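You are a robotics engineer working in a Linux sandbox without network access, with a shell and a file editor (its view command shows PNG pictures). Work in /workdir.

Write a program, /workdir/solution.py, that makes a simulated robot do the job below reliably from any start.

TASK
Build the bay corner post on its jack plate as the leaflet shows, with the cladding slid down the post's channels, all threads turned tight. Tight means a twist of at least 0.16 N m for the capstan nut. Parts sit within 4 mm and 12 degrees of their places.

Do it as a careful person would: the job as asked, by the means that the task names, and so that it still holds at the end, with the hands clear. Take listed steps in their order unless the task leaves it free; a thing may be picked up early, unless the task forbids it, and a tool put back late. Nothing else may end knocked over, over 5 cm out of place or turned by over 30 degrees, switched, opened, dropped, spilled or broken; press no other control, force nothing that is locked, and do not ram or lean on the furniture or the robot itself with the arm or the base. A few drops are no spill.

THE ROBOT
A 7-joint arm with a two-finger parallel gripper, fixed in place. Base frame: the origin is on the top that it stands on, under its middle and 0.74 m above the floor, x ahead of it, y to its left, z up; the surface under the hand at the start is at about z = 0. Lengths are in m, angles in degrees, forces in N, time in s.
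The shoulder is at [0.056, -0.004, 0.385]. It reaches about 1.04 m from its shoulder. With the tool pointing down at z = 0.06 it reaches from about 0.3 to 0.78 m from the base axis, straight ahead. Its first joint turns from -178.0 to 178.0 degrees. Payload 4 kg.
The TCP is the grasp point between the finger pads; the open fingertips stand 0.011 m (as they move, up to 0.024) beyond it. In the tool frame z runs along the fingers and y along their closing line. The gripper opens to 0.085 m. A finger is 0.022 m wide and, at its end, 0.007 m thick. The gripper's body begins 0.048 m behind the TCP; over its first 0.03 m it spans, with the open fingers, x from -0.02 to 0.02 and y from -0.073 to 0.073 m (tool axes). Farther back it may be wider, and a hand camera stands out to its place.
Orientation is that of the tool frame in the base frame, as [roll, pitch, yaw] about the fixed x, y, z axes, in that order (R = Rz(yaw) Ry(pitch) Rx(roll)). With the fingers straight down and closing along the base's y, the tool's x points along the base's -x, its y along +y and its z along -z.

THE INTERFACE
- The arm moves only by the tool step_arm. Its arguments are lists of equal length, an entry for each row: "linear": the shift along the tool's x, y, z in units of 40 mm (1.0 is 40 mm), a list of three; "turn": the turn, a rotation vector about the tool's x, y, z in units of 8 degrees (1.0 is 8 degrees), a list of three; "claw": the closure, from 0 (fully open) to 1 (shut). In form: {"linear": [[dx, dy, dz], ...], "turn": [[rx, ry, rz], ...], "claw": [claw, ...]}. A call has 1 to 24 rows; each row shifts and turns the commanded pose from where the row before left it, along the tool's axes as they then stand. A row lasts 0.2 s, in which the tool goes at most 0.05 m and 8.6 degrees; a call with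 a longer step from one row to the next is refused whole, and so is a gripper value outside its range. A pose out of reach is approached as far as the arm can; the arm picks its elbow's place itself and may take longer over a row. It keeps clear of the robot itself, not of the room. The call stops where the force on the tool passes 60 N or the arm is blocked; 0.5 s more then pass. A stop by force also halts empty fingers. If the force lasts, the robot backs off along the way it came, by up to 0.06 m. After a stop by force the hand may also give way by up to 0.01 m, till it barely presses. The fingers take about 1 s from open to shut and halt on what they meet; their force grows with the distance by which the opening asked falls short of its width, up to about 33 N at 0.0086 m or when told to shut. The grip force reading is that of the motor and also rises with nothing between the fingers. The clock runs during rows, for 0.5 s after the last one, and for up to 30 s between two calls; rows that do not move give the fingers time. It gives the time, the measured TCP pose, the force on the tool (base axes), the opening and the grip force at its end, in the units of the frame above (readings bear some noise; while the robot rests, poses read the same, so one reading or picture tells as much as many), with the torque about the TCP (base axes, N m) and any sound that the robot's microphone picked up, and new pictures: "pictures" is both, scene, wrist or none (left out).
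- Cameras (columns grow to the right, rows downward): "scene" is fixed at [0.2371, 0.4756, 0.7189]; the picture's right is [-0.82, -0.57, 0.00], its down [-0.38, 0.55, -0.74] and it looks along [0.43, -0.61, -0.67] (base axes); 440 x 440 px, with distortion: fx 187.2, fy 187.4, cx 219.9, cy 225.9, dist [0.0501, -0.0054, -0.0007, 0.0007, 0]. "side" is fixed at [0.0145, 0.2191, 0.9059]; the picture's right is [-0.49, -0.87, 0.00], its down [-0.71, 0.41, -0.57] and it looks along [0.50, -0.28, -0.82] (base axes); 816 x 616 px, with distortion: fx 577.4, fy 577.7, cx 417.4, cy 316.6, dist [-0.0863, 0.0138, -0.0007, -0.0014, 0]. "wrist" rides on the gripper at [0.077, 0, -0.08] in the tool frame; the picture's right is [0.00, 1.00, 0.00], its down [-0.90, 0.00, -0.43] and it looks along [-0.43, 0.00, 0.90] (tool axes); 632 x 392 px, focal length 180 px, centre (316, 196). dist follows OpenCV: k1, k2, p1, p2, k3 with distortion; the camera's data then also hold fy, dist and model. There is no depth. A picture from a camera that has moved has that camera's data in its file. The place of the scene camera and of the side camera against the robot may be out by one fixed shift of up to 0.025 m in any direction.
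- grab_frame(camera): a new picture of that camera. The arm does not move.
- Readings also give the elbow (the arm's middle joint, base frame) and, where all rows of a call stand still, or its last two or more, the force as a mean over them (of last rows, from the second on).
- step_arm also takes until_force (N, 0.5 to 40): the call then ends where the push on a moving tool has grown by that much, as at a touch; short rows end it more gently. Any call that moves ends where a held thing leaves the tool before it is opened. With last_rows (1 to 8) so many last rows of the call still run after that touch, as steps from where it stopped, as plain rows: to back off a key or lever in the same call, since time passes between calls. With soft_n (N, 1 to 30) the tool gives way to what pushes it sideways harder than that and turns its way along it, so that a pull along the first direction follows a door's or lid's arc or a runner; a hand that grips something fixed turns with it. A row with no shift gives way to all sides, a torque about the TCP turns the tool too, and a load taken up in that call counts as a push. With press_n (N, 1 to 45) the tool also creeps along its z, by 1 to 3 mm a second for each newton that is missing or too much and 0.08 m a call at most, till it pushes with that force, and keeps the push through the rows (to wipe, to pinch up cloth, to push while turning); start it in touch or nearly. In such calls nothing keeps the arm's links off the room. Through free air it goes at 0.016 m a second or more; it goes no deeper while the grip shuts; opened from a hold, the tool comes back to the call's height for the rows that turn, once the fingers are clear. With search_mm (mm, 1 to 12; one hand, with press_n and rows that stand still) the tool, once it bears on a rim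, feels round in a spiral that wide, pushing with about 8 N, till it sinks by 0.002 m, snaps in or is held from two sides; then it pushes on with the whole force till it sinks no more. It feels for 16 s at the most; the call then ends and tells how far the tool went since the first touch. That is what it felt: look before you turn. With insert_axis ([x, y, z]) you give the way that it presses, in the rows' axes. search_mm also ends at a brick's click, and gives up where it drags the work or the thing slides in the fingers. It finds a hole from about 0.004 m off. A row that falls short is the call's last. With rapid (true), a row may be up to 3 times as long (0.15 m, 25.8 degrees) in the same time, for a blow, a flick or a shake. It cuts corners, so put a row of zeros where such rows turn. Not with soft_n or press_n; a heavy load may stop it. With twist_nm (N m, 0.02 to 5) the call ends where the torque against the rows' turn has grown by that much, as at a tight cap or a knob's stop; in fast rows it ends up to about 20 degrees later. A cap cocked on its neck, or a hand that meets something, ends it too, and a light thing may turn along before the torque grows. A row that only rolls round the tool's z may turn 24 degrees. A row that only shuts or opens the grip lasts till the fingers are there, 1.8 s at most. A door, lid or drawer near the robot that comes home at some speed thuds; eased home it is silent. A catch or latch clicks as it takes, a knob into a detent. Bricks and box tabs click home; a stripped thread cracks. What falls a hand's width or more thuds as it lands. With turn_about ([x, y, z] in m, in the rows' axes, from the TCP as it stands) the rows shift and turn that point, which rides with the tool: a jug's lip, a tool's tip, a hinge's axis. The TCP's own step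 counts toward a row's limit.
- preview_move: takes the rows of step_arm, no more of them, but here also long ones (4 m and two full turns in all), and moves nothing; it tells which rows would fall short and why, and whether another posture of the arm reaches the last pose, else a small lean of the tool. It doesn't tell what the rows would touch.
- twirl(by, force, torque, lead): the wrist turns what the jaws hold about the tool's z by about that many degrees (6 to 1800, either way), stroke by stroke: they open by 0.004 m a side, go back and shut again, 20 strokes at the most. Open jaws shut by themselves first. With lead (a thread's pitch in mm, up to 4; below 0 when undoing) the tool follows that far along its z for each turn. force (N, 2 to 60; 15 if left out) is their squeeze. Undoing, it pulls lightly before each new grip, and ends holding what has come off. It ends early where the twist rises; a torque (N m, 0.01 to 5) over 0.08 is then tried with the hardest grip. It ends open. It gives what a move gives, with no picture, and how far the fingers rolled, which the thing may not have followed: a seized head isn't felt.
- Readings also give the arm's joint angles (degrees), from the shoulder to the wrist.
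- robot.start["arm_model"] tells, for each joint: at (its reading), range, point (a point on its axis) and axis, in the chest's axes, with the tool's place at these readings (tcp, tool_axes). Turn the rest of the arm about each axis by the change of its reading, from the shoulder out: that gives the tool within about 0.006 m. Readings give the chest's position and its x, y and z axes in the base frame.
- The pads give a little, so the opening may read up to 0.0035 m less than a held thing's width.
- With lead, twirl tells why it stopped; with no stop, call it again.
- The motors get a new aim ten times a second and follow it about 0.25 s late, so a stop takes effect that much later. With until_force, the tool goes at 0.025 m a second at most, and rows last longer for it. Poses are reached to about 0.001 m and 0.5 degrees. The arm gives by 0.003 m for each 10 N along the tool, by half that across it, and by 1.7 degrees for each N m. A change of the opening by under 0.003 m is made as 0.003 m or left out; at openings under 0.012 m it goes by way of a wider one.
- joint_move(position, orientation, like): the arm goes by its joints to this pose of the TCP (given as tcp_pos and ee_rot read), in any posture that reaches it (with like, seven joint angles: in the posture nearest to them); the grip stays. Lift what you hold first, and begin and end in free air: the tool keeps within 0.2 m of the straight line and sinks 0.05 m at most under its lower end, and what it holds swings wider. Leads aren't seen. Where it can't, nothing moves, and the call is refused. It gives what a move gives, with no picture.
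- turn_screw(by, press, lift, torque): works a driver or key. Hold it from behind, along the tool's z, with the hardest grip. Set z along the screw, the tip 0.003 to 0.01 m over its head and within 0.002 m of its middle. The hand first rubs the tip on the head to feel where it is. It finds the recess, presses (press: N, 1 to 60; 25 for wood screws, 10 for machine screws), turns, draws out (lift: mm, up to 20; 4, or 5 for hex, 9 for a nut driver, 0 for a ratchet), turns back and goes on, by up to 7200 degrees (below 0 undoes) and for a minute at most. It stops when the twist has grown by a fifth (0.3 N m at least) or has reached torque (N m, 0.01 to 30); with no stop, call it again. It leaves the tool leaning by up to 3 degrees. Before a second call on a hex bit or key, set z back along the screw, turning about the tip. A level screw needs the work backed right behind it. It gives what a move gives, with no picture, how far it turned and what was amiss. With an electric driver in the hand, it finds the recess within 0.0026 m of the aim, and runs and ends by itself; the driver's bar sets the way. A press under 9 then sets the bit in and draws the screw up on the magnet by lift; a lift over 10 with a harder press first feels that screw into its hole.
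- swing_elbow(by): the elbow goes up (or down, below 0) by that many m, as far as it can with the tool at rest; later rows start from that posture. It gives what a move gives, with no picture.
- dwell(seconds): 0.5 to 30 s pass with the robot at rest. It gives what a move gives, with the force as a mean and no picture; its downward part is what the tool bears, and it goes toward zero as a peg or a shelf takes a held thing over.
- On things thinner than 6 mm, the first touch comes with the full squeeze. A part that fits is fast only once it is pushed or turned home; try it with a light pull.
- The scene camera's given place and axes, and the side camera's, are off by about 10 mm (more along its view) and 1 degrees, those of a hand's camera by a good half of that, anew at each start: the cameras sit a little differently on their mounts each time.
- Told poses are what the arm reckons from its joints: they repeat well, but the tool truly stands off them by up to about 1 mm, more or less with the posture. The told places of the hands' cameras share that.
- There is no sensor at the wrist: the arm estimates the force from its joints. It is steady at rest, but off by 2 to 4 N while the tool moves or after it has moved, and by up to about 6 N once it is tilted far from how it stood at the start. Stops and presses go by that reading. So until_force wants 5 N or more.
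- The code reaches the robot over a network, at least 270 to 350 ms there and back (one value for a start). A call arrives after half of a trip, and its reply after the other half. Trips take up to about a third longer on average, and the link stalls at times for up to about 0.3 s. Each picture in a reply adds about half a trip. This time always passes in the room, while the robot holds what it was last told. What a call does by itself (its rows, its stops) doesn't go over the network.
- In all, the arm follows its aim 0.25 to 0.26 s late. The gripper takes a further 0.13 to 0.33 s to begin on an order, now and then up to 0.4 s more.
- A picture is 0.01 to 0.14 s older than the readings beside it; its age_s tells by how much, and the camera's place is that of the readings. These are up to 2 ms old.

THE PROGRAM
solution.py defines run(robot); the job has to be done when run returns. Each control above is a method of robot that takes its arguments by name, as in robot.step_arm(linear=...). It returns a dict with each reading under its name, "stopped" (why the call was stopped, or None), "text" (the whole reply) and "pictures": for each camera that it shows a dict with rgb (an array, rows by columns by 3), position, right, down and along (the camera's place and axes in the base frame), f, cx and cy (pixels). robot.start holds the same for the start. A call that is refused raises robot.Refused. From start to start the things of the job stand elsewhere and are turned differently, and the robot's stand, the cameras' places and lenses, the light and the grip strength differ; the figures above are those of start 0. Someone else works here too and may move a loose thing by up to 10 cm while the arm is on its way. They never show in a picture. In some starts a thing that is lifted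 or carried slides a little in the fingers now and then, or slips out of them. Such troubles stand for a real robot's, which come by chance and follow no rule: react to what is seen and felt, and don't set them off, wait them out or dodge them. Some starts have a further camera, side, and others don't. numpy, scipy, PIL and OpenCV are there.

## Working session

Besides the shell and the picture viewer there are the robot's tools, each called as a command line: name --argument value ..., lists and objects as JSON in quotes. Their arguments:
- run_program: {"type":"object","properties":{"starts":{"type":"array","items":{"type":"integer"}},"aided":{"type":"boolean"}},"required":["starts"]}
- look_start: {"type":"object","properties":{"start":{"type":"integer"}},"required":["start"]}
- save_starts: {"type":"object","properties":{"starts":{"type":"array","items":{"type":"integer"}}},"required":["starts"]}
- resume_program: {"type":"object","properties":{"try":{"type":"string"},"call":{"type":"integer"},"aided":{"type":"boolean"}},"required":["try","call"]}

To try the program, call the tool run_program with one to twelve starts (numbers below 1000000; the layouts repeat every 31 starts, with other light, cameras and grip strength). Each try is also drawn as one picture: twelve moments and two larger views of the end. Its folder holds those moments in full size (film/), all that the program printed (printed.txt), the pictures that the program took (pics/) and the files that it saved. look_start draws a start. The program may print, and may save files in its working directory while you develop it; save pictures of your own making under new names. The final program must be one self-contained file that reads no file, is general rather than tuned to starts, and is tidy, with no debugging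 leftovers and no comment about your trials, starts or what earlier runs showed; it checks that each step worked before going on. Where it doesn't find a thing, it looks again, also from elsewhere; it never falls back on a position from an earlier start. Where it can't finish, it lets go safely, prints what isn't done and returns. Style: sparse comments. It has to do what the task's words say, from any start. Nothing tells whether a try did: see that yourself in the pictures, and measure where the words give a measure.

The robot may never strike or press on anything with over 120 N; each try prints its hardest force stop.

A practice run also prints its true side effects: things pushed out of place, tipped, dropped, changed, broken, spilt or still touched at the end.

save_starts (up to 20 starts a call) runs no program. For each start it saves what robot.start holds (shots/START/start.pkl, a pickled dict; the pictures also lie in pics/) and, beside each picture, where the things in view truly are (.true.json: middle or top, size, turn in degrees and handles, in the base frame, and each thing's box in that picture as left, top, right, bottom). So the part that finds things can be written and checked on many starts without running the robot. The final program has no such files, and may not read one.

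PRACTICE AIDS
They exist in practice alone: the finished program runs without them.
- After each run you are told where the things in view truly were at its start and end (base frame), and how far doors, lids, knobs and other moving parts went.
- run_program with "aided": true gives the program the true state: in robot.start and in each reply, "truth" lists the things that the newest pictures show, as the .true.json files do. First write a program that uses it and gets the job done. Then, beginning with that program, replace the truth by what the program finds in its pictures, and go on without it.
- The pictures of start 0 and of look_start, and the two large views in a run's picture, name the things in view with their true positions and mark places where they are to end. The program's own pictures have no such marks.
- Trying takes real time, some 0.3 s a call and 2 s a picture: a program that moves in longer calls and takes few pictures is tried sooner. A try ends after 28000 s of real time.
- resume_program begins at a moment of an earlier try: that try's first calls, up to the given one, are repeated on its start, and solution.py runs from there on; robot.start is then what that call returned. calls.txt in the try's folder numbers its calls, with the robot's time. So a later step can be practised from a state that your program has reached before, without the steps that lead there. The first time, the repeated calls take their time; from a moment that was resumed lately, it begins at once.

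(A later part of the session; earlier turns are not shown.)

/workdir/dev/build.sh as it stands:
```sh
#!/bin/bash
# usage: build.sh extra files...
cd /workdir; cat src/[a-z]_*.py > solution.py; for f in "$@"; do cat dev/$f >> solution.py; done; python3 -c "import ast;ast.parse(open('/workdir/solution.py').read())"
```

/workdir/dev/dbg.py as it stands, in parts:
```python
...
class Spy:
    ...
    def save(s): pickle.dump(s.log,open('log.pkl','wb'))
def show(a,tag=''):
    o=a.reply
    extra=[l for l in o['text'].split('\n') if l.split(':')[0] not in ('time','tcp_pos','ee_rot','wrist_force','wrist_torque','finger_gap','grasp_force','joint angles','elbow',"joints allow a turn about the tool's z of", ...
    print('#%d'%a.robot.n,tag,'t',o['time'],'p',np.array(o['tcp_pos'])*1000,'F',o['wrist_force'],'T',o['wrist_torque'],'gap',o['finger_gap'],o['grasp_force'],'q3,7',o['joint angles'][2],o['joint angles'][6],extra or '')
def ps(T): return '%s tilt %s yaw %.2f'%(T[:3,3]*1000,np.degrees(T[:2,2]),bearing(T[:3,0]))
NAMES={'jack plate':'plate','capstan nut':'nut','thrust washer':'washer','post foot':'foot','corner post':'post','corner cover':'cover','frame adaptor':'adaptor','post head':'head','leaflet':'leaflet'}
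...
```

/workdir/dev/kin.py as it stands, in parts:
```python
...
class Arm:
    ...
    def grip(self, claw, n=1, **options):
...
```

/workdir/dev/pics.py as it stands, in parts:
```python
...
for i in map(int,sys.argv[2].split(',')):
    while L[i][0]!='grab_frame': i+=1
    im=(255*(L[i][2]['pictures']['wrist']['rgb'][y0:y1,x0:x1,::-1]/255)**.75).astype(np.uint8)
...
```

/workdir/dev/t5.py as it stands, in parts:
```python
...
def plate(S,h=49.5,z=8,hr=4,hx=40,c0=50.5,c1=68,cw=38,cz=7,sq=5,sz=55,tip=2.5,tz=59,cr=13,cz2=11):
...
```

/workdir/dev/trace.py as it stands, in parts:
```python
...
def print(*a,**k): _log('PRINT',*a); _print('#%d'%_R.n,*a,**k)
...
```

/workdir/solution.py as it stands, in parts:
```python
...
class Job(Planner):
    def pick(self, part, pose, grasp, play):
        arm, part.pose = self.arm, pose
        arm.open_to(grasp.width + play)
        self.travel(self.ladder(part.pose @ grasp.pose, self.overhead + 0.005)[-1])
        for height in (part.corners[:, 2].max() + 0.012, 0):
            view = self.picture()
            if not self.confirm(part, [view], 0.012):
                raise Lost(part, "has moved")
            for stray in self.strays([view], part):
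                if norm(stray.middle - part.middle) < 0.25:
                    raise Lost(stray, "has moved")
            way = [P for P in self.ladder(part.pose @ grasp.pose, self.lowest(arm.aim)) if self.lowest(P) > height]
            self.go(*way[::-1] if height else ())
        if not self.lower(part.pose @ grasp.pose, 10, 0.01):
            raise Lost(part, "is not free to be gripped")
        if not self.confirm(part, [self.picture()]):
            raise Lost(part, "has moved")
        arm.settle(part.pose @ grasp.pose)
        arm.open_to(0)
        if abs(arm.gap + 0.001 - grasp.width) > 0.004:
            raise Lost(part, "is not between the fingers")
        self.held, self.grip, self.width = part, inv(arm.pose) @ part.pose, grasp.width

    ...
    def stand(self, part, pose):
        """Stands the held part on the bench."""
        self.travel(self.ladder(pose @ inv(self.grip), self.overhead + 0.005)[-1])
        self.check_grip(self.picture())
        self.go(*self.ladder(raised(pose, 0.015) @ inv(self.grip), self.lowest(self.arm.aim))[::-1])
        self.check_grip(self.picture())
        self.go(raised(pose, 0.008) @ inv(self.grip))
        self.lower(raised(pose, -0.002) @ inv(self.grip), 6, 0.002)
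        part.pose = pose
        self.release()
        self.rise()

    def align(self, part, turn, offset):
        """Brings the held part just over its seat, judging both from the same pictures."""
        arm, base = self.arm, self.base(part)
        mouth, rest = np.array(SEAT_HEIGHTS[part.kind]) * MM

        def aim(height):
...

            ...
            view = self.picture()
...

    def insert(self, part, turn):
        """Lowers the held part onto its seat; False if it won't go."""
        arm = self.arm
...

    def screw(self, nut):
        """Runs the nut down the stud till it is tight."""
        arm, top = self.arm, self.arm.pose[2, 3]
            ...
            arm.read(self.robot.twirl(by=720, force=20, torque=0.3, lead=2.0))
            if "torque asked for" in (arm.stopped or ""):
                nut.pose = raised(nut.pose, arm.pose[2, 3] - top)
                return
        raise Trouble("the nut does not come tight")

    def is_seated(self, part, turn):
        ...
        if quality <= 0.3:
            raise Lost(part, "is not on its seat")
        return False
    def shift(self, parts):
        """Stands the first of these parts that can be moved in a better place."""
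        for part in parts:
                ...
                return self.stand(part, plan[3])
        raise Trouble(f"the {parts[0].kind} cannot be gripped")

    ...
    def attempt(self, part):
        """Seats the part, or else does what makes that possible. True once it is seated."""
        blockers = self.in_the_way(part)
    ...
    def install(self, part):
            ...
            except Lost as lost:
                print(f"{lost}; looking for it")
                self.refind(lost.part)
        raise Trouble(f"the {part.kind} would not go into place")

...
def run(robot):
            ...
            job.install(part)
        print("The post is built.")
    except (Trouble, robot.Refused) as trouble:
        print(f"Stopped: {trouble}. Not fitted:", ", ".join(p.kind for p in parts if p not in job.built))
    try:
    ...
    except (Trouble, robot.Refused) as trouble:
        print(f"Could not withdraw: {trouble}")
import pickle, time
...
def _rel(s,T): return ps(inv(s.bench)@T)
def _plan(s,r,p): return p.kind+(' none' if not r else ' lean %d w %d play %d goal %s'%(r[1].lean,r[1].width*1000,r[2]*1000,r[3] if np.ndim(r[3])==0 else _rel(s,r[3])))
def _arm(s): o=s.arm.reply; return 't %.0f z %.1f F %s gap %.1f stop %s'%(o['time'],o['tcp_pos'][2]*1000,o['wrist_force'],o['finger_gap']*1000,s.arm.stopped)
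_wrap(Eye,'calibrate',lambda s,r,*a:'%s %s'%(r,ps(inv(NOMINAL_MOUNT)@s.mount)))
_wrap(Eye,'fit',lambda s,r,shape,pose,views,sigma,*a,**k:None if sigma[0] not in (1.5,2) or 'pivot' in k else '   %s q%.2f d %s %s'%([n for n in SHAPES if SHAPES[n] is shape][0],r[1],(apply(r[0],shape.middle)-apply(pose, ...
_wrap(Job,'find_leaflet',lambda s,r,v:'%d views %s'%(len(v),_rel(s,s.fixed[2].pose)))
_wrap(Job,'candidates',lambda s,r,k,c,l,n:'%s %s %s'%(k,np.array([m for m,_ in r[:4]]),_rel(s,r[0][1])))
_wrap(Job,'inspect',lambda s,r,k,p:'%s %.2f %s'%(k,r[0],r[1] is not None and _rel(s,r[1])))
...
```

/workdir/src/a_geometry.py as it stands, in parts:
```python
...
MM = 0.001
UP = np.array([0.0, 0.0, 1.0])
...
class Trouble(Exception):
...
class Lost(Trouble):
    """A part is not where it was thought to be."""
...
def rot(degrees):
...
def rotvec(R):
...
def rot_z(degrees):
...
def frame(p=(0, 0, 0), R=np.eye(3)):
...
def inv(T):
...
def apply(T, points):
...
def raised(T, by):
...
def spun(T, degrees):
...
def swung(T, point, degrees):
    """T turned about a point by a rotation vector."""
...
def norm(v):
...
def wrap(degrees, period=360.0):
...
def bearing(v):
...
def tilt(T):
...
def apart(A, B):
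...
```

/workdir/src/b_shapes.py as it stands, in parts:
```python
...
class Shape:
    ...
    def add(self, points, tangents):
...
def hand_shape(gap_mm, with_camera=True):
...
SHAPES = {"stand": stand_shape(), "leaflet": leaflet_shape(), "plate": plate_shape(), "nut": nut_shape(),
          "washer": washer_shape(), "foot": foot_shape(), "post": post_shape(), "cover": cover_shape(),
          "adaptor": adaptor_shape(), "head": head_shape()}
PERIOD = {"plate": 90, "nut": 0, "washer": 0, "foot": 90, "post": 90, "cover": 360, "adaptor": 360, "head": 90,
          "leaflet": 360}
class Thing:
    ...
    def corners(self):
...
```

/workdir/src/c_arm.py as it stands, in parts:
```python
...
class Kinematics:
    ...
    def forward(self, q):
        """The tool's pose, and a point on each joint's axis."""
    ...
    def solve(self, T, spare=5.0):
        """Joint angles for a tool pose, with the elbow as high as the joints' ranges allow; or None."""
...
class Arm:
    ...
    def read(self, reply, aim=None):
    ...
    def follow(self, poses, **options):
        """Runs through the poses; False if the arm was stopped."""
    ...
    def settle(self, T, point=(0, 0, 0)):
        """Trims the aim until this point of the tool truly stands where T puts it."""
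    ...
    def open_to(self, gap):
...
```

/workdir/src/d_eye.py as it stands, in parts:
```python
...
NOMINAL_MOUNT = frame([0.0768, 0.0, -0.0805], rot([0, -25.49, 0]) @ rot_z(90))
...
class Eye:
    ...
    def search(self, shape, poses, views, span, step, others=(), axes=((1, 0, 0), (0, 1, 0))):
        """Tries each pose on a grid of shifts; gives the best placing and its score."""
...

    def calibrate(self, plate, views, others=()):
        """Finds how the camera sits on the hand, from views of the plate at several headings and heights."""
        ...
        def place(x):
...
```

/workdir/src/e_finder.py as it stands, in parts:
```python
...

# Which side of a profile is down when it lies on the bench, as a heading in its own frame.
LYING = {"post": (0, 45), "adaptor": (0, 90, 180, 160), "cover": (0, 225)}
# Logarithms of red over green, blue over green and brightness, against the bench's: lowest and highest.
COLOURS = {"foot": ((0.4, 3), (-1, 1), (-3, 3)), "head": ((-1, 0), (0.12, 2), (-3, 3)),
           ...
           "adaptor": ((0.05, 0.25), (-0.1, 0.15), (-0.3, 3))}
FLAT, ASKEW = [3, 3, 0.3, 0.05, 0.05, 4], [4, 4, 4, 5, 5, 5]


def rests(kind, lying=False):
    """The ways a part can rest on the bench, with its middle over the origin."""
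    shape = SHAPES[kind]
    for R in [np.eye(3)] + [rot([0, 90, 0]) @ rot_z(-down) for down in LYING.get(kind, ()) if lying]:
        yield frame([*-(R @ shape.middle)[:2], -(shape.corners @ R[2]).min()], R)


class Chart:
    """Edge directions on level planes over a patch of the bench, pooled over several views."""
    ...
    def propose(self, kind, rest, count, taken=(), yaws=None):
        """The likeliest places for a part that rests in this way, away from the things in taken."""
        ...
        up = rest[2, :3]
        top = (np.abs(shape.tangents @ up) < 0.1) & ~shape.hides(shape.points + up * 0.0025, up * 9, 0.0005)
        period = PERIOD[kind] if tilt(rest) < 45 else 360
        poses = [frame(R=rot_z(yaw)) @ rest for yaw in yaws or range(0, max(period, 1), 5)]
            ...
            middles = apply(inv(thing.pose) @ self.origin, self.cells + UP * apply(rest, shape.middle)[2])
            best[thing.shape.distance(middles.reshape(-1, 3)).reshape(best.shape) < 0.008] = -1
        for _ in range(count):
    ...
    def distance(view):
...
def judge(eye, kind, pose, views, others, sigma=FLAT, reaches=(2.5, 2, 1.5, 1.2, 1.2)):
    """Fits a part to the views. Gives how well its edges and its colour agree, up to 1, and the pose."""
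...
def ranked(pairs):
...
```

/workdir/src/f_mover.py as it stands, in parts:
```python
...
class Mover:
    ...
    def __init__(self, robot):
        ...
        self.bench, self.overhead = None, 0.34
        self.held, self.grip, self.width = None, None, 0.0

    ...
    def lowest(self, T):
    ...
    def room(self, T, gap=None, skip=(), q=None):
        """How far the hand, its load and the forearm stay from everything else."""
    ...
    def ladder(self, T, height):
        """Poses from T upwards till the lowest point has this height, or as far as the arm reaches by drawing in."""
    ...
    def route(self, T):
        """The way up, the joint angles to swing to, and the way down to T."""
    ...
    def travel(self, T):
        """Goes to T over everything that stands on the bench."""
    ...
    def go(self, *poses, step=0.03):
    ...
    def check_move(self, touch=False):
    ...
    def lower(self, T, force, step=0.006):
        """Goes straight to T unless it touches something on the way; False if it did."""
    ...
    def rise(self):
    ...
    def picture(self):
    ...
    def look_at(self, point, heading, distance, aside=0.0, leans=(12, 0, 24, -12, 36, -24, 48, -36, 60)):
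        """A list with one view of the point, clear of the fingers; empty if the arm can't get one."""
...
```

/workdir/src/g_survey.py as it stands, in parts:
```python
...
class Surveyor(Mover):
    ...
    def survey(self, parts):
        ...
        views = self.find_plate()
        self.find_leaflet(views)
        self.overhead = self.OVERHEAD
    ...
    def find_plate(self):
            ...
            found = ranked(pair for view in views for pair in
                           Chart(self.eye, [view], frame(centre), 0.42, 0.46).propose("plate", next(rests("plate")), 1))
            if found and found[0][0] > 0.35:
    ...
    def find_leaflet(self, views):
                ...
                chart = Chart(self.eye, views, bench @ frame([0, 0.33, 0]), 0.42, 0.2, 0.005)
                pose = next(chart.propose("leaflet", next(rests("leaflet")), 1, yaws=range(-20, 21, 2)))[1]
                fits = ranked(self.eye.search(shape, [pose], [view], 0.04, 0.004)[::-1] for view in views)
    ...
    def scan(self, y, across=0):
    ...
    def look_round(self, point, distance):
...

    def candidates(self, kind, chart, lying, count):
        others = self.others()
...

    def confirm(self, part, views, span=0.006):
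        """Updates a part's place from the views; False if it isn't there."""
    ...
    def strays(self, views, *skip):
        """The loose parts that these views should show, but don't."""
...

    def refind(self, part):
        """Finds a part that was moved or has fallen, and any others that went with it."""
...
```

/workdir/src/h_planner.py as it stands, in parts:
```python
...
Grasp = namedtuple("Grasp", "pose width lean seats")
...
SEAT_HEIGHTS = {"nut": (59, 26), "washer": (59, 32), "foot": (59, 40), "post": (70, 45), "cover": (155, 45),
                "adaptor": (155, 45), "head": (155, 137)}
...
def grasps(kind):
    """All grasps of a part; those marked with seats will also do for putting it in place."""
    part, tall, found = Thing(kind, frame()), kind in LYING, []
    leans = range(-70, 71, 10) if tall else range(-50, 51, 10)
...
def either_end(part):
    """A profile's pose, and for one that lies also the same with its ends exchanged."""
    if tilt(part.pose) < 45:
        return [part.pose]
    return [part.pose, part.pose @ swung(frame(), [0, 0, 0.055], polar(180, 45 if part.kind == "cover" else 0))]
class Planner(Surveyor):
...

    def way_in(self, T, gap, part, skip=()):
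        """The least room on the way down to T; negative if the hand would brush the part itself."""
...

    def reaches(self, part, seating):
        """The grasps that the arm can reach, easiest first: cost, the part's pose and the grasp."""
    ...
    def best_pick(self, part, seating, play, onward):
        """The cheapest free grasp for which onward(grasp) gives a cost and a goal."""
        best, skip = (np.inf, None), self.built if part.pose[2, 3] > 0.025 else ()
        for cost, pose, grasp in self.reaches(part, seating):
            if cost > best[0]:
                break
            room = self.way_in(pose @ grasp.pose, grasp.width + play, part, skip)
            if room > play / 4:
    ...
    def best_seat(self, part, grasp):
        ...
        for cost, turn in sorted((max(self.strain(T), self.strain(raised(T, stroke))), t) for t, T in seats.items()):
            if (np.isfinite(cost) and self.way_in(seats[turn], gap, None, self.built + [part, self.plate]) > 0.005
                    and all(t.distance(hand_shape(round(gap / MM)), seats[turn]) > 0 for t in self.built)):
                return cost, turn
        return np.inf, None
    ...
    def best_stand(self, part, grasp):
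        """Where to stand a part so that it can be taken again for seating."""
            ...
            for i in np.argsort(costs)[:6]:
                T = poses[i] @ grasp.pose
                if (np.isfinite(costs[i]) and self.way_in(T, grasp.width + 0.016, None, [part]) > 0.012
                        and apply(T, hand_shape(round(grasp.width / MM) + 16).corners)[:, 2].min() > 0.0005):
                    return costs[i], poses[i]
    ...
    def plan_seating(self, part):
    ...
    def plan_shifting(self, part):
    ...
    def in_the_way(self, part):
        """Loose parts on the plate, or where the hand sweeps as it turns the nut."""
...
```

```bash
cd /workdir; cp -r src /workdir/dev/src_015; python3 - <<'E'
import re
def sub(f,a,b,n=1):
    s=open('src/'+f).read(); assert s.count(a)>=1,(f,a); assert n!=1 or s.count(a)==1,(f,a,s.count(a)); open('src/'+f,'w').write(s.replace(a,b))

# finder
sub('e_finder.py','''# Which side of a profile is down when it lies on the bench, as a heading in its own frame.
LYING = {"post": (0, 45), "adaptor": (0, 90, 180, 160), "cover": (0, 225)}
''','''PROFILES = ("post", "cover", "adaptor")
# How far a part tips when it falls over, and towards which headings in its own frame.
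FALLS = {"post": (90, (0, 45)), "adaptor": (90, (0, 90, 180, 160)), "cover": (90, (0, 225)), "head": (37.5, (0,))}
''')
sub('e_finder.py','''def rests(kind, lying=False):
    """The ways a part can rest on the bench, with its middle over the origin."""
    shape = SHAPES[kind]
    for R in [np.eye(3)] + [rot([0, 90, 0]) @ rot_z(-down) for down in LYING.get(kind, ()) if lying]:
        yield frame([*-(R @ shape.middle)[:2], -(shape.corners @ R[2]).min()], R)
''','''def rests(kind, lifts=()):
    """How a part stands, its middle over the origin; with lifts, also how it lies, on supports of these heights."""
    shape, (tip, headings) = SHAPES[kind], FALLS.get(kind, (0, ()))
    turns = [np.eye(3)] + [rot([0, tip, 0]) @ rot_z(-heading) for heading in headings if lifts]
    return [frame([*-(R @ shape.middle)[:2], lift - (shape.corners @ R[2]).min()], R)
            for lift in lifts or (0,) for R in turns]
''')
sub('e_finder.py','''        top = (np.abs(shape.tangents @ up) < 0.1) &''','''        top = (np.abs(shape.tangents @ up) < 0.65) &''')
sub('e_finder.py','''period = PERIOD[kind] if tilt(rest) < 45 else 360''','''period = PERIOD[kind] if tilt(rest) < 1 else 360''')
sub('e_finder.py','''.reshape(best.shape) < 0.008] = -1''','''.reshape(best.shape) < 0.003] = -1''')

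# survey
sub('g_survey.py','''.propose("plate", next(rests("plate")), 1))''','''.propose("plate", *rests("plate"), 1))''')
sub('g_survey.py','''chart.propose("leaflet", next(rests("leaflet")), 1, yaws''','''chart.propose("leaflet", *rests("leaflet"), 1, yaws''')
s=open('src/g_survey.py').read()
a=s.index('    def candidates('); b=s.index('    def confirm(')
s=s[:a]+'''    def candidates(self, kind, chart, lifts, count):
        others = self.others()
        return ranked(judge(self.eye, kind, pose, chart.views, others)
                      for rest in rests(kind, lifts) for _, pose in chart.propose(kind, rest, count, others))

    def inspect(self, kind, guess):
        """The best match for a part near this guess, however it lies, from close views."""
        point = apply(guess, SHAPES[kind].middle)
        views, others = self.look_round(point, 0.24), self.others()
        if not views:
            return 0.0, guess
        chart = Chart(self.eye, views, frame(point * [1, 1, 0]), 0.11, 0.11)
        found = self.candidates(kind, chart, LOW, 2)
        if found[0][0] < 0.65:
            for _, guess in ranked(found + self.candidates(kind, chart, HIGH, 1))[:8]:
                merit, pose = judge(self.eye, kind, guess, views, others, ASKEW, (6, 4, 3, 2, 1.5, 1.2, 1.2))
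                if min(t.distance(SHAPES[kind], pose) for t in others) > -0.004:
                    found.append((merit - 0.02, pose))
        return ranked(found)[0]

    def seek(self, part, chart, lifts):
        """Looks for a part on the chart, and makes sure of doubtful finds from close by."""
        best, tried = (self.LIKELY, None), []
        for merit, pose in self.candidates(part.kind, chart, lifts, 2 if lifts else 6):
            point = apply(pose, part.shape.middle)
            if merit < self.FAINT or len(tried) == 2 or best[0] > self.SURE:
                break
            if all(norm(point - p) > 0.05 for p in tried):
                tried.append(point)
                best = ranked([best, self.inspect(part.kind, pose) if lifts or merit < self.SURE else (merit, pose)])[0]
        if best[1] is not None:
            part.pose = best[1]
            self.loose.append(part)
        return best[1] is not None

    def seek_all(self, parts, views):
        for y, across, lifts in ((None, 0, ()), (0.14, 90, ()), (-0.2, 0, LOW), (0.05, 90, LOW + HIGH)):
            if y is not None:
                views = views + self.scan(y, across)
            chart = Chart(self.eye, views, self.bench @ frame([0, -0.02, 0]), 0.64, 0.42)
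            parts = [part for part in parts if not self.seek(part, chart, lifts)]
            if not parts:
                return
        raise Trouble("not found: " + ", ".join(part.kind for part in parts))

'''+s[b:]
a=s.index('    def refind(')
s=s[:a]+'''    def refind(self, part, views):
        """Finds a part that was moved or has fallen, and any others that went with it."""
        chart = Chart(self.eye, views, frame(part.middle * [1, 1, 0]), 0.27, 0.27)
        self.loose.remove(part)
        missing = [part] + self.strays(views)
        self.loose = [p for p in self.loose if p not in missing]
        for lifts in (LOW, HIGH) if views else ():
            missing = [p for p in missing if not self.seek(p, chart, lifts)]
        if missing:
            self.seek_all(missing, views + self.scan(0.02))
'''
open('src/g_survey.py','w').write(s)
sub('e_finder.py','''FLAT, ASKEW =''','''# Heights of what a fallen part may have landed on: the bench or the plate, and other parts.
LOW, HIGH = (0, 0.008), (0.018, 0.03, 0.045)
FLAT, ASKEW =''')

# planner
sub('h_planner.py','kind in LYING, []','kind in PROFILES, []')
sub('h_planner.py','''    if tilt(part.pose) < 45:
        return [part.pose]''','''    if tilt(part.pose) < 45 or part.kind not in PROFILES:
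        return [part.pose]''')
s=open('src/h_planner.py').read()
a=s.index('    def way_in('); b=s.index('    def reaches(')
s=s[:a]+'''    def way_in(self, T, gap, close, skip=()):
        """The least room on the way down to T; negative if the hand would brush one of the close things."""
        poses, hand = self.ladder(T, self.overhead + 0.005), hand_shape(round(gap / MM))
        if self.lowest(poses[-1]) < self.overhead or any(t.distance(hand, P) < 0 for t in close for P in poses):
            return -1.0
        return min(self.room(raised(P, 0.003), gap, [*close, *skip], self.kin.solve(P) if P is T else None)
                   for P in poses)

'''+s[b:]
open('src/h_planner.py','w').write(s)
sub('h_planner.py','''        best, skip = (np.inf, None), self.built if part.pose[2, 3] > 0.025 else ()
''','''        on_stack = norm((part.pose - self.plate.pose)[:2, 3]) < 0.01 and tilt(part.pose) < 20
        best, close = (np.inf, None), [part] + self.built * bool(on_stack)
''')
sub('h_planner.py','''grasp.width + play, part, skip)''','''grasp.width + play, close)''')
sub('h_planner.py','''            if (np.isfinite(cost) and self.way_in(seats[turn], gap, None, self.built + [part, self.plate]) > 0.005
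                    and all(t.distance(hand_shape(round(gap / MM)), seats[turn]) > 0 for t in self.built)):
''','''            if np.isfinite(cost) and self.way_in(seats[turn], gap, self.built, [part, self.plate]) > 0.005:
''')
sub('h_planner.py','''                T = poses[i] @ grasp.pose
                if (np.isfinite(costs[i]) and self.way_in(T, grasp.width + 0.016, None, [part]) > 0.012
''','''                T, stood = poses[i] @ grasp.pose, Thing(part.kind, poses[i])
                if (np.isfinite(costs[i]) and self.way_in(T, grasp.width + 0.008, [stood], [part]) > 0.016
''')
E
cat > src/i_job.py <<'E'


# ---------------------------------------------------------------- the job

ORDER = ("nut", "washer", "foot", "post", "cover", "adaptor", "adaptor", "head")
TIGHT_NUT = 0.014


class Job(Planner):
    def pick(self, part, pose, grasp, play):
        arm, part.pose = self.arm, pose
        arm.open_to(grasp.width + play)
        self.travel(self.ladder(part.pose @ grasp.pose, self.overhead + 0.005)[-1])
        for height in (part.corners[:, 2].max() + 0.012, 0):
            view = self.picture()
            if not self.confirm(part, [view], 0.012):
                raise Lost(part, "has moved")
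            for stray in self.strays([view], part):
                if norm(stray.middle - part.middle) < 0.25:
                    raise Lost(stray, "has moved")
            way = [P for P in self.ladder(part.pose @ grasp.pose, self.lowest(arm.aim)) if self.lowest(P) > height]
            self.go(*way[::-1] if height else ())
        if not self.lower(part.pose @ grasp.pose, 10, 0.01):
            raise Lost(part, "is not free to be gripped")
        if not self.confirm(part, [self.picture()]):
            raise Lost(part, "has moved")
        arm.settle(part.pose @ grasp.pose)
        arm.open_to(0)
        if abs(arm.gap + 0.001 - grasp.width) > 0.004:
            raise Lost(part, "is not between the fingers")
        self.held, self.grip, self.width = part, inv(arm.pose) @ part.pose, grasp.width
        self.came_from = part.pose

    def check_grip(self, view):
        """Measures how the held part sits in the fingers, where it may have slid down or swung."""
        part, tool, others = self.held, view.tool, self.others()
        pads, pose, across = apply(tool, [0, 0, 0.008]), tool @ self.grip, np.cross(UP, tool[:3, 1])

        def fit(guess):
            found, quality = self.eye.fit(part.shape, guess, [view], [2, 2, 1.5, 1.5, 1.5, 1.5], others, pivot=pads)
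            slide = apply(found @ inv(pose), pads) - pads
            unlikely = np.clip(40 * (norm(slide * [1, 1, slide[2] > 0]) - 0.002), 0, 0.2)
            return quality - unlikely - 4 * norm(slide) - 0.004 * apart(found, pose)[1], found

        guesses, slid = [pose], [raised(swung(pose, pads, tool[:3, 1] * a), -0.008) for a in range(-24, 25, 2)]
        for width in (0.25, 1.2):
            found = [self.eye.search(part.shape, [P], [view], 0.013, 0.001, others, (UP, across * width)) for P in slid]
            guesses += [guess for _, guess in ranked(pair[::-1] for pair in found)[:2]]
        merit, pose = ranked(map(fit, guesses))[0]
        if merit > 0.3:
            part.pose, self.grip = pose, inv(tool) @ pose

    def release(self, play):
        self.arm.open_to(self.width + play)
        self.held = None

    def stand(self, part, pose):
        """Stands the held part on the bench."""
        self.travel(self.ladder(pose @ inv(self.grip), self.overhead + 0.005)[-1])
        self.check_grip(self.picture())
        self.go(*self.ladder(raised(pose, 0.02) @ inv(self.grip), self.lowest(self.arm.aim))[::-1])
        self.check_grip(self.picture())
        self.go(raised(pose, 0.008) @ inv(self.grip))
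        self.lower(raised(pose, -0.002) @ inv(self.grip), 6, 0.002)
        part.pose = pose
        self.release(0.016)
        self.rise()

    def track(self, base, views, others):
        """Updates the place of what a part goes onto. The stack turns freely on the stud."""
        for turns in ((0,), range(-40, 41, 2)):
            guess = self.eye.search(base.shape, [spun(base.pose, a) for a in turns], views, 0.002, 0.0005, others)[0]
            pose, quality = self.eye.fit(base.shape, guess, views, [1.5, 1.5, 0.3, 0.05, 0.05, 1.5], others)
            if quality > 0.45:
                self.turn_stack(wrap(bearing(pose[:3, 0]) - bearing(base.pose[:3, 0])))
                base.pose = pose
                return

    def turn_stack(self, degrees):
        for thing in self.built:
            thing.pose = spun(thing.pose, degrees)

    def align(self, part, turn, offset):
        """Brings the held part just over its seat, judging both from the same pictures."""
        base, (mouth, rest) = self.base(part), np.array(SEAT_HEIGHTS[part.kind]) * MM
        for height in (0.012, 0.004):
            view = self.picture()
            self.check_grip(view)
            self.track(base, [view], self.others(base) + [part])
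            aim = raised(self.seat(part, turn) @ frame(offset), mouth + height - rest) @ inv(self.grip)
            self.go(aim)
            self.arm.settle(aim, self.grip[:3, 3])

    def insert(self, part, turn):
        """Lowers the held part onto its seat; False if it won't go."""
        arm = self.arm
        mouth, rest = np.array(SEAT_HEIGHTS[part.kind]) * MM
        outward = np.array({"cover": [1, 1, 0], "adaptor": [1, 0, 0]}.get(part.kind, [0, 0, 0]))
        self.travel(raised(self.seat(part, turn), mouth + 0.025 - rest) @ inv(self.grip))
        for x, y in ((0, 0), (0, 0), (0.8, 0), (-0.8, 0), (0, 1), (0, -1)):
            self.align(part, turn, (0.6 * outward + [x, y, 0]) * MM)
            for force in (8, 12, 16, 20):
                self.lower(raised(arm.aim, rest - 0.003 - (arm.aim @ self.grip)[2, 3]), force, 0.005)
                if part.pose[2, 3] < rest + 0.004:
                    return True
                if force > 8 and part.pose[2, 3] > mouth - 0.008:
                    break
            self.go(raised(arm.aim, mouth + 0.025 - part.pose[2, 3]), step=0.015)
        return False

    def skew(self, part):
        return wrap(bearing((inv(self.bench) @ part.pose)[:3, 0]), 90) if PERIOD[part.kind] else 0.0

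    def square_up(self, part):
        """Turns the stack, by the part just set on it, back into line with the plate."""
        skew = self.skew(part)
        if abs(skew) > 4:
            turns = np.linspace(0, skew, 2 + int(abs(skew) / 2))[1:]
            self.go(*[swung(self.arm.aim, part.pose[:3, 3], -UP * turn) for turn in turns])
            self.turn_stack(-skew * (part.kind != "foot"))

    def screw(self, nut):
        """Runs the nut down the stud till it is tight."""
        arm, top = self.arm, self.arm.pose[2, 3]
        for _ in range(10):
            arm.read(self.robot.twirl(by=720, force=20, torque=0.3, lead=2.0))
            if "torque asked for" in (arm.stopped or ""):
                nut.pose = raised(nut.pose, arm.pose[2, 3] - top)
                return
        raise Trouble("the nut does not come tight")

    def nearest_seat(self, part):
        seat = min((self.seat(part, turn) for turn in self.turns(part)), key=lambda T: apart(T, part.pose)[1])
        if part.kind == "nut":
            seat[2, 3] = np.clip(part.pose[2, 3], TIGHT_NUT, seat[2, 3])
        return seat

    def sits(self, part):
        """Whether a part is on its seat, though the stack may be turned and the nut loose."""
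        shift, spin = apart(part.pose, self.nearest_seat(part))
        return shift < 0.003 and spin < 45 and tilt(part.pose) < 5

    def look_back(self, part):
        """Draws back from the part that was just let go, and makes sure that it is on its seat."""
        others = self.others(part)
        self.go(raised(self.arm.aim, 0.04))
        views = [self.picture()]
        self.rise()
        for heading in (90, -90, None):
            guess = self.eye.search(part.shape, [part.pose, self.nearest_seat(part)], views, 0.003, 0.001, others)[0]
            pose, quality = self.eye.fit(part.shape, guess, views, [2, 2, 2, 0.5, 0.5, 2], others)
            if quality > 0.42:
                part.pose = pose
                if self.sits(part):
                    return
            if heading is not None:
                views += self.look_at(part.middle, bearing(part.middle) + heading, 0.2, 20)
        raise Lost(part, "is not on its seat")

    def shift(self, parts):
        """Stands the first of these parts that can be moved in a better place."""
        for part in parts:
            plan = self.plan_shifting(part)
            if plan:
                self.pick(part, *plan[:3])
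                return self.stand(part, plan[3])
        raise Trouble(f"the {parts[0].kind} cannot be gripped")

    def put_back(self):
        part = self.held
        pose = self.best_stand(part, Grasp(inv(self.grip), self.width, 0, False))[1]
        self.stand(part, self.came_from if pose is None else pose)

    def attempt(self, part):
        """Seats the part, or else does what makes that possible. True once it is seated."""
        if part.kind != "nut" and self.sits(part) and abs(self.skew(part)) < 7:
            return True
        blockers = self.in_the_way(part)
        plan = None if blockers else self.plan_seating(part)
        if not plan:
            near = sorted((t for t in self.loose if norm(t.middle - part.middle) < 0.16),
                          key=lambda t: norm(t.middle - part.middle))
            self.shift(blockers or near)
            return False
        self.pick(part, *plan[:3])
        if not (self.sits(part) or self.insert(part, plan[3])):
            self.put_back()
            return False
        self.square_up(part)
        self.release(0.01)
        if part.kind == "nut":
            self.screw(part)
        self.look_back(part)
        return part.pose[2, 3] < TIGHT_NUT + 0.004 if part.kind == "nut" else abs(self.skew(part)) < 7

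    def find_on_stack(self, part, views):
        """Looks for a part on its way into its seat; False if it isn't there."""
        base, others = self.base(part), self.others(part)
        self.track(base, views, self.others(base, part))
        mouth, rest = np.array(SEAT_HEIGHTS[part.kind]) * MM
        heights = np.arange(TIGHT_NUT if part.kind == "nut" else rest, mouth + 0.002, 0.002) - rest
        turns = self.turns(part) if PERIOD[part.kind] == 360 else (0,)
        spins = range(-45, 45, 5) if part.kind == "foot" else (0,)
        poses = [raised(self.seat(part, turn + spin), h) for turn in turns for spin in spins for h in heights]
        guess = self.eye.search(part.shape, poses, views, 0.002, 0.001, others)[0]
        merit, pose = judge(self.eye, part.kind, guess, views, others, [2, 2, 2, 2, 2, 2])
        if merit > self.SURE:
            part.pose = pose
        return merit > self.SURE

    def recover(self, lost, part):
        """Draws back and finds the lost thing again, which may be the part at hand or another."""
        arm = self.arm
        arm.open_to(arm.gap + 0.01 if arm.gap > 0.01 else 0.03)
        self.rise()
        arm.open_to(0.085)
        by_stack = lost is part and norm((lost.middle - self.plate.middle)[:2]) < 0.12
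        views = self.look_round(lost.middle, 0.28 if by_stack else 0.33)
        if not (by_stack and views and self.find_on_stack(part, views)):
            self.refind(lost, views)

    def install(self, part):
        for _ in range(20):
            try:
                if self.attempt(part):
                    self.loose.remove(part)
                    self.built.append(part)
                    return
            except Lost as lost:
                print(f"{lost}; looking for it")
                self.recover(lost.part, part)
        raise Trouble(f"the {part.kind} would not go into place")

    def withdraw(self):
        if self.held:
            self.put_back()
        self.arm.open_to(self.arm.gap + 0.01)
        self.go(*self.ladder(self.arm.aim, 0.24)[1:])


def run(robot):
    job, parts = Job(robot), [Thing(kind) for kind in ORDER]
    try:
        job.survey(parts)
        for part in parts:
            job.install(part)
        print("The post is built.")
    except (Trouble, robot.Refused) as trouble:
        print(f"Stopped: {trouble}. Not fitted:", ", ".join(p.kind for p in parts if p not in job.built))
    try:
        job.withdraw()
    except (Trouble, robot.Refused) as trouble:
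        print(f"Could not withdraw: {trouble}")
E
sed -i 's/        self.held, self.grip, self.width = None, None, 0.0/        self.held, self.grip, self.width, self.came_from = None, None, 0.0, None/' src/f_mover.py
cd dev; (python3 t22.py 0 > a.txt 2>&1 & python3 t22.py 1 > b.txt 2>&1; wait); cat a.txt b.txt | sort -n | cut -c1-150
```

```text
0 nut 0, was 0, foo 0, pos 0, cov 10, ada 0, ada 20, hea 0 1s
nut 264 24 | washer 264 168 | head 264 168 | foot 44 28 | post 152 28 | cover 116 14 | adaptor 96 7 | 1.7356863021850586
nut 264 24 | washer 264 168 | head 264 168 | foot 44 28 | post 152 28 | cover 116 14 | adaptor 96 7 | 1.7384114265441895
1 nut 0, was 0, foo 0, pos 0, cov 20, ada 0, ada 20, hea 0 1s
2 nut SHIFT(l30 w44) 0, was 0, foo 0, pos 0, cov 0, ada 0, ada 0, hea 0 1s
3 nut SHIFT(l30 w44) 0, was 10, foo 0, pos 0, cov 0, ada 0, ada 0, hea 0 4s
4 nut 0, was 0, foo 0, pos 10, cov 0, ada 0, ada 0, hea 10 1s
5 nut SHIFT(l10 w44) 0, was 0, foo 0, pos 0, cov 0, ada 0, ada 0, hea 0 3s
6 nut 0, was 0, foo 30, pos 0, cov SHIFT(l19 w10) 0, ada 0, ada 0, hea 0 1s
7 nut 0, was 0, foo 0, pos 20, cov 0, ada 0, ada 0, hea 0 1s
8 nut 0, was 0, foo 0, pos 0, cov 10, ada 0, ada 0, hea 10 2s
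10 nut!blocked 0, was 0, foo 0, pos 0, cov 0, ada 0, ada 0, hea 10 2s
12 nut 0, was 0, foo 0, pos 0, cov 10, ada 0, ada 20, hea 0 0s
16 nut 0, was 0, foo 0, pos 0, cov 0, ada 0, ada 0, hea 10 2s
18 nut SHIFT(l30 w44) 0, was 0, foo 0, pos 0, cov 0, ada 0, ada 0, hea 0 1s
19 nut SHIFT(l40 w44) 0, was 0, foo 20, pos 0, cov 0, ada 0, ada 0, hea 0 1s
20 nut 0, was 0, foo 10, pos 0, cov 0, ada 0, ada 0, hea 0 1s
22 nut 0, was 0, foo 0, pos 0, cov 10, ada 0, ada 0, hea 10 0s
23 nut 0, was 20, foo 0, pos 0, cov 0, ada 0, ada 20, hea 0 6s
24 nut 0, was 0, foo 0, pos 0, cov 0, ada 0, ada 0, hea 0 1s
25 nut 0, was 0, foo 0, pos 10, cov 0, ada 0, ada 0, hea 0 2s
26 nut 0, was 0, foo 0, pos 0, cov 0, ada 0, ada 0, hea 20 0s
27 nut SHIFT(l10 w44) 0, was 0, foo 0, pos 10, cov 10, ada 0, ada 0, hea 20 1s
30 nut 0, was 0, foo 0, pos 0, cov 20, ada 0, ada 0, hea 10 1s
```

```bash
cd /workdir; python3 - <<'E'
def sub(f,a,b):
    s=open(f).read(); assert s.count(a)==1,(f,a,s.count(a)); open(f,'w').write(s.replace(a,b))
J='src/i_job.py'
sub(J,'''self.turn_stack(-skew * (part.kind != "foot"))''','''self.turn_stack(-skew)''')
sub(J,'''arm.open_to(arm.gap + 0.01 if arm.gap > 0.01 else 0.03)''','''arm.open_to(arm.gap + 0.012)''')
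sub(J,'''            guess = self.eye.search(base.shape, [spun(base.pose, a) for a in turns], views, 0.002, 0.0005, others)[0]
            pose, quality = self.eye.fit(base.shape, guess, views, [1.5, 1.5, 0.3, 0.05, 0.05, 1.5], others)
            if quality > 0.45:''','''            poses = [spun(base.pose, turn) for turn in turns]
            guess, score = self.eye.search(base.shape, poses, views, 0.002, 0.0005, others)
            pose, quality = self.eye.fit(base.shape, guess, views, [1.5, 1.5, 0.3, 0.05, 0.05, 1.5], others)
            if min(score, quality) > 0.42:''')
E
cat > dev/trace.py <<'E'

_run=run; _print=print
def _log(*a): _print(*a,file=_F)
def _wrap(cls,name,fmt):
    f=getattr(cls,name)
    def g(s,*a,**k):
        try: r=f(s,*a,**k)
        except Exception as e:
            _log('#%d'%_R.n,name,'RAISED',repr(e)); raise
        t=fmt(s,r,*a,**k)
        if t is not None: _log('#%d'%_R.n,name,t)
        return r
    setattr(cls,name,g)
def _rel(s,T): return ps(inv(s.bench)@T)
def _plan(s,r,p): return p.kind+(' none' if not r else ' lean %d w %d play %d goal %s'%(r[1].lean,r[1].width*1000,r[2]*1000,r[3] if np.ndim(r[3])==0 else _rel(s,r[3])))
def _arm(s): o=s.arm.reply; return 't %.0f z %.1f F %s gap %.1f stop %s'%(o['time'],o['tcp_pos'][2]*1000,o['wrist_force'],o['finger_gap']*1000,(s.arm.stopped or '')[:30])
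def _err(p):
    for k,kw,o in _R.log[::-1]:
        if k=='grab_frame':
            c=[t for t in o.get('truth') or [] if NAMES.get(t['name'])==p.kind]
            if not c: return ''
            t=min(c,key=lambda t:norm(p.middle-t['centre']))
            return 'ERR %s tilt %.0f/%.0f'%(np.round((p.middle-t['centre'])*1000,1),tilt(p.pose),t.get('tilt',-1))
_wrap(Eye,'calibrate',lambda s,r,*a:'%s %s'%(r,ps(inv(NOMINAL_MOUNT)@s.mount)))
_S=0
def _srch(s,r,*a,**k):
    global _S; _S=r[1]
_wrap(Eye,'search',_srch)
_wrap(Eye,'fit',lambda s,r,shape,pose,views,sigma,*a,**k:None if sigma[0] not in (1.5,2) or 'pivot' in k else '   %s q%.2f s%.2f d %s %s'%([n for n in SHAPES if SHAPES[n] is shape][0],r[1],_S,(apply(r[0],shape.middle)-apply(pose,shape.middle))*1000,rotvec(r[0][:3,:3]@pose[:3,:3].T)))
_wrap(Job,'find_leaflet',lambda s,r,v:'%d views %s'%(len(v),_rel(s,s.fixed[2].pose)))
_wrap(Job,'candidates',lambda s,r,k,c,l,n:'%s %s %s %s'%(k,l,np.array([m for m,_ in r[:4]]),_rel(s,r[0][1])))
_wrap(Job,'inspect',lambda s,r,k,p:'%s %.2f %s %s'%(k,r[0],_rel(s,r[1]),_err(Thing(k,r[1]))))
_cg=Job.check_grip
def _cg2(s,v):
    global _Q
    _Q=[]; g=s.grip; _cg(s,v); d=inv(g)@s.grip
    _log('#%d'%_R.n,'   grip',s.held.kind,np.array(_Q),'d',(apply(s.grip,s.held.shape.middle)-apply(g,s.held.shape.middle))*1000,g[:3,:3]@rotvec(d[:3,:3]),_err(s.held))
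Job.check_grip=_cg2; _Q=[]
_wrap(Eye,'fit',lambda s,r,*a,**k:_Q.append(r[1]))
_j=judge
def judge(*a,**k):
    global _M
    r=_j(*a,**k); _M=r[0]; return r
_wrap(Job,'confirm',lambda s,r,p,v,*a:None if r and _M>.5 else '  %s %s m%.2f %s'%(p.kind,r,_M,_err(p)))
_wrap(Job,'plan_seating',_plan); _wrap(Job,'plan_shifting',_plan)
_wrap(Job,'pick',lambda s,r,p,*a:p.kind+' '+_arm(s))
_wrap(Job,'lower',lambda s,r,T,f,*a:None if f==10 and r else '  %d %s %s'%(f,_arm(s),s.held and 'part z %.1f'%(s.held.pose[2,3]*1000)))
_wrap(Job,'insert',lambda s,r,p,t:'%s %s %s'%(p.kind,r,_rel(s,p.pose)))
_wrap(Job,'screw',lambda s,r,p:_rel(s,p.pose)+' '+_arm(s))
_wrap(Job,'look_back',lambda s,r,p:'%s %s %s'%(p.kind,_rel(s,p.pose),_err(p)))
_wrap(Job,'find_on_stack',lambda s,r,p,v:'%s %s m%.2f %s %s'%(p.kind,r,_M,_rel(s,p.pose),_err(p)))
_wrap(Job,'turn_stack',lambda s,r,a:'%.1f'%a if abs(a)>2 else None)
_wrap(Job,'stand',lambda s,r,p,*a:p.kind)
_wrap(Job,'refind',lambda s,r,p,v:p.kind+' '+_rel(s,p.pose))
def print(*a,**k):
    _log('PRINT',*a)
    if 'looking' not in str(a[0]) and 'REFUSED' not in str(a[0]): _print('#%d'%_R.n,*a,**k)
def run(robot):
    global _F,_R
    _F=open('dbg.txt','w',buffering=1); _R=Spy(robot)
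    try: _run(_R)
    except Exception:
        import traceback; _log(traceback.format_exc()); raise
    finally: _R.save()
E
cat > dev/chaos.py <<'E'

_rng=None; _done=set()
def _drop(s,how):
    _log('CHAOS',s.held.kind,how,_rel(s,s.arm.pose@s.grip))
    s.arm.open_to(s.width+0.02); s.arm.follow([raised(s.arm.aim,.0)]*3); s.arm.follow([raised(s.arm.aim,.02),raised(s.arm.aim,.04)]); s.arm.open_to(0); s.check_move()
_ins=Job.insert
def _ins2(s,part,turn):
    global _rng
    if _rng is None: _rng=np.random.default_rng(int(abs(s.plate.pose[0,3])*1e7))
    if id(part) not in _done:
        _done.add(id(part)); u=_rng.random()
        mouth, rest = np.array(SEAT_HEIGHTS[part.kind]) * MM
        T=raised(s.seat(part, turn), mouth + 0.025 - rest) @ inv(s.grip)
        if u<.45:
            up,end,down=s.route(T); s.go(*up[1:]); q=s.arm.joints+(end-s.arm.joints)*_rng.uniform(.2,.85)
            P=raised(s.kin.forward(q)[0],.015); s.travel(P); s.go(P@frame(R=rot([_rng.uniform(-12,12),_rng.uniform(-25,25),0])))
            _drop(s,'travel')
        elif u<.6:
            s.travel(T); s.align(part,turn,np.zeros(3)); s.lower(raised(s.arm.aim,-.004-_rng.uniform(.3,.8)*(mouth-rest)),8,.005); _drop(s,'inside')
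    return _ins(s,part,turn)
Job.insert=_ins2
E
dev/build.sh dbg.py trace.py; python3 -c "import solution"
```

```text
(no output)
```

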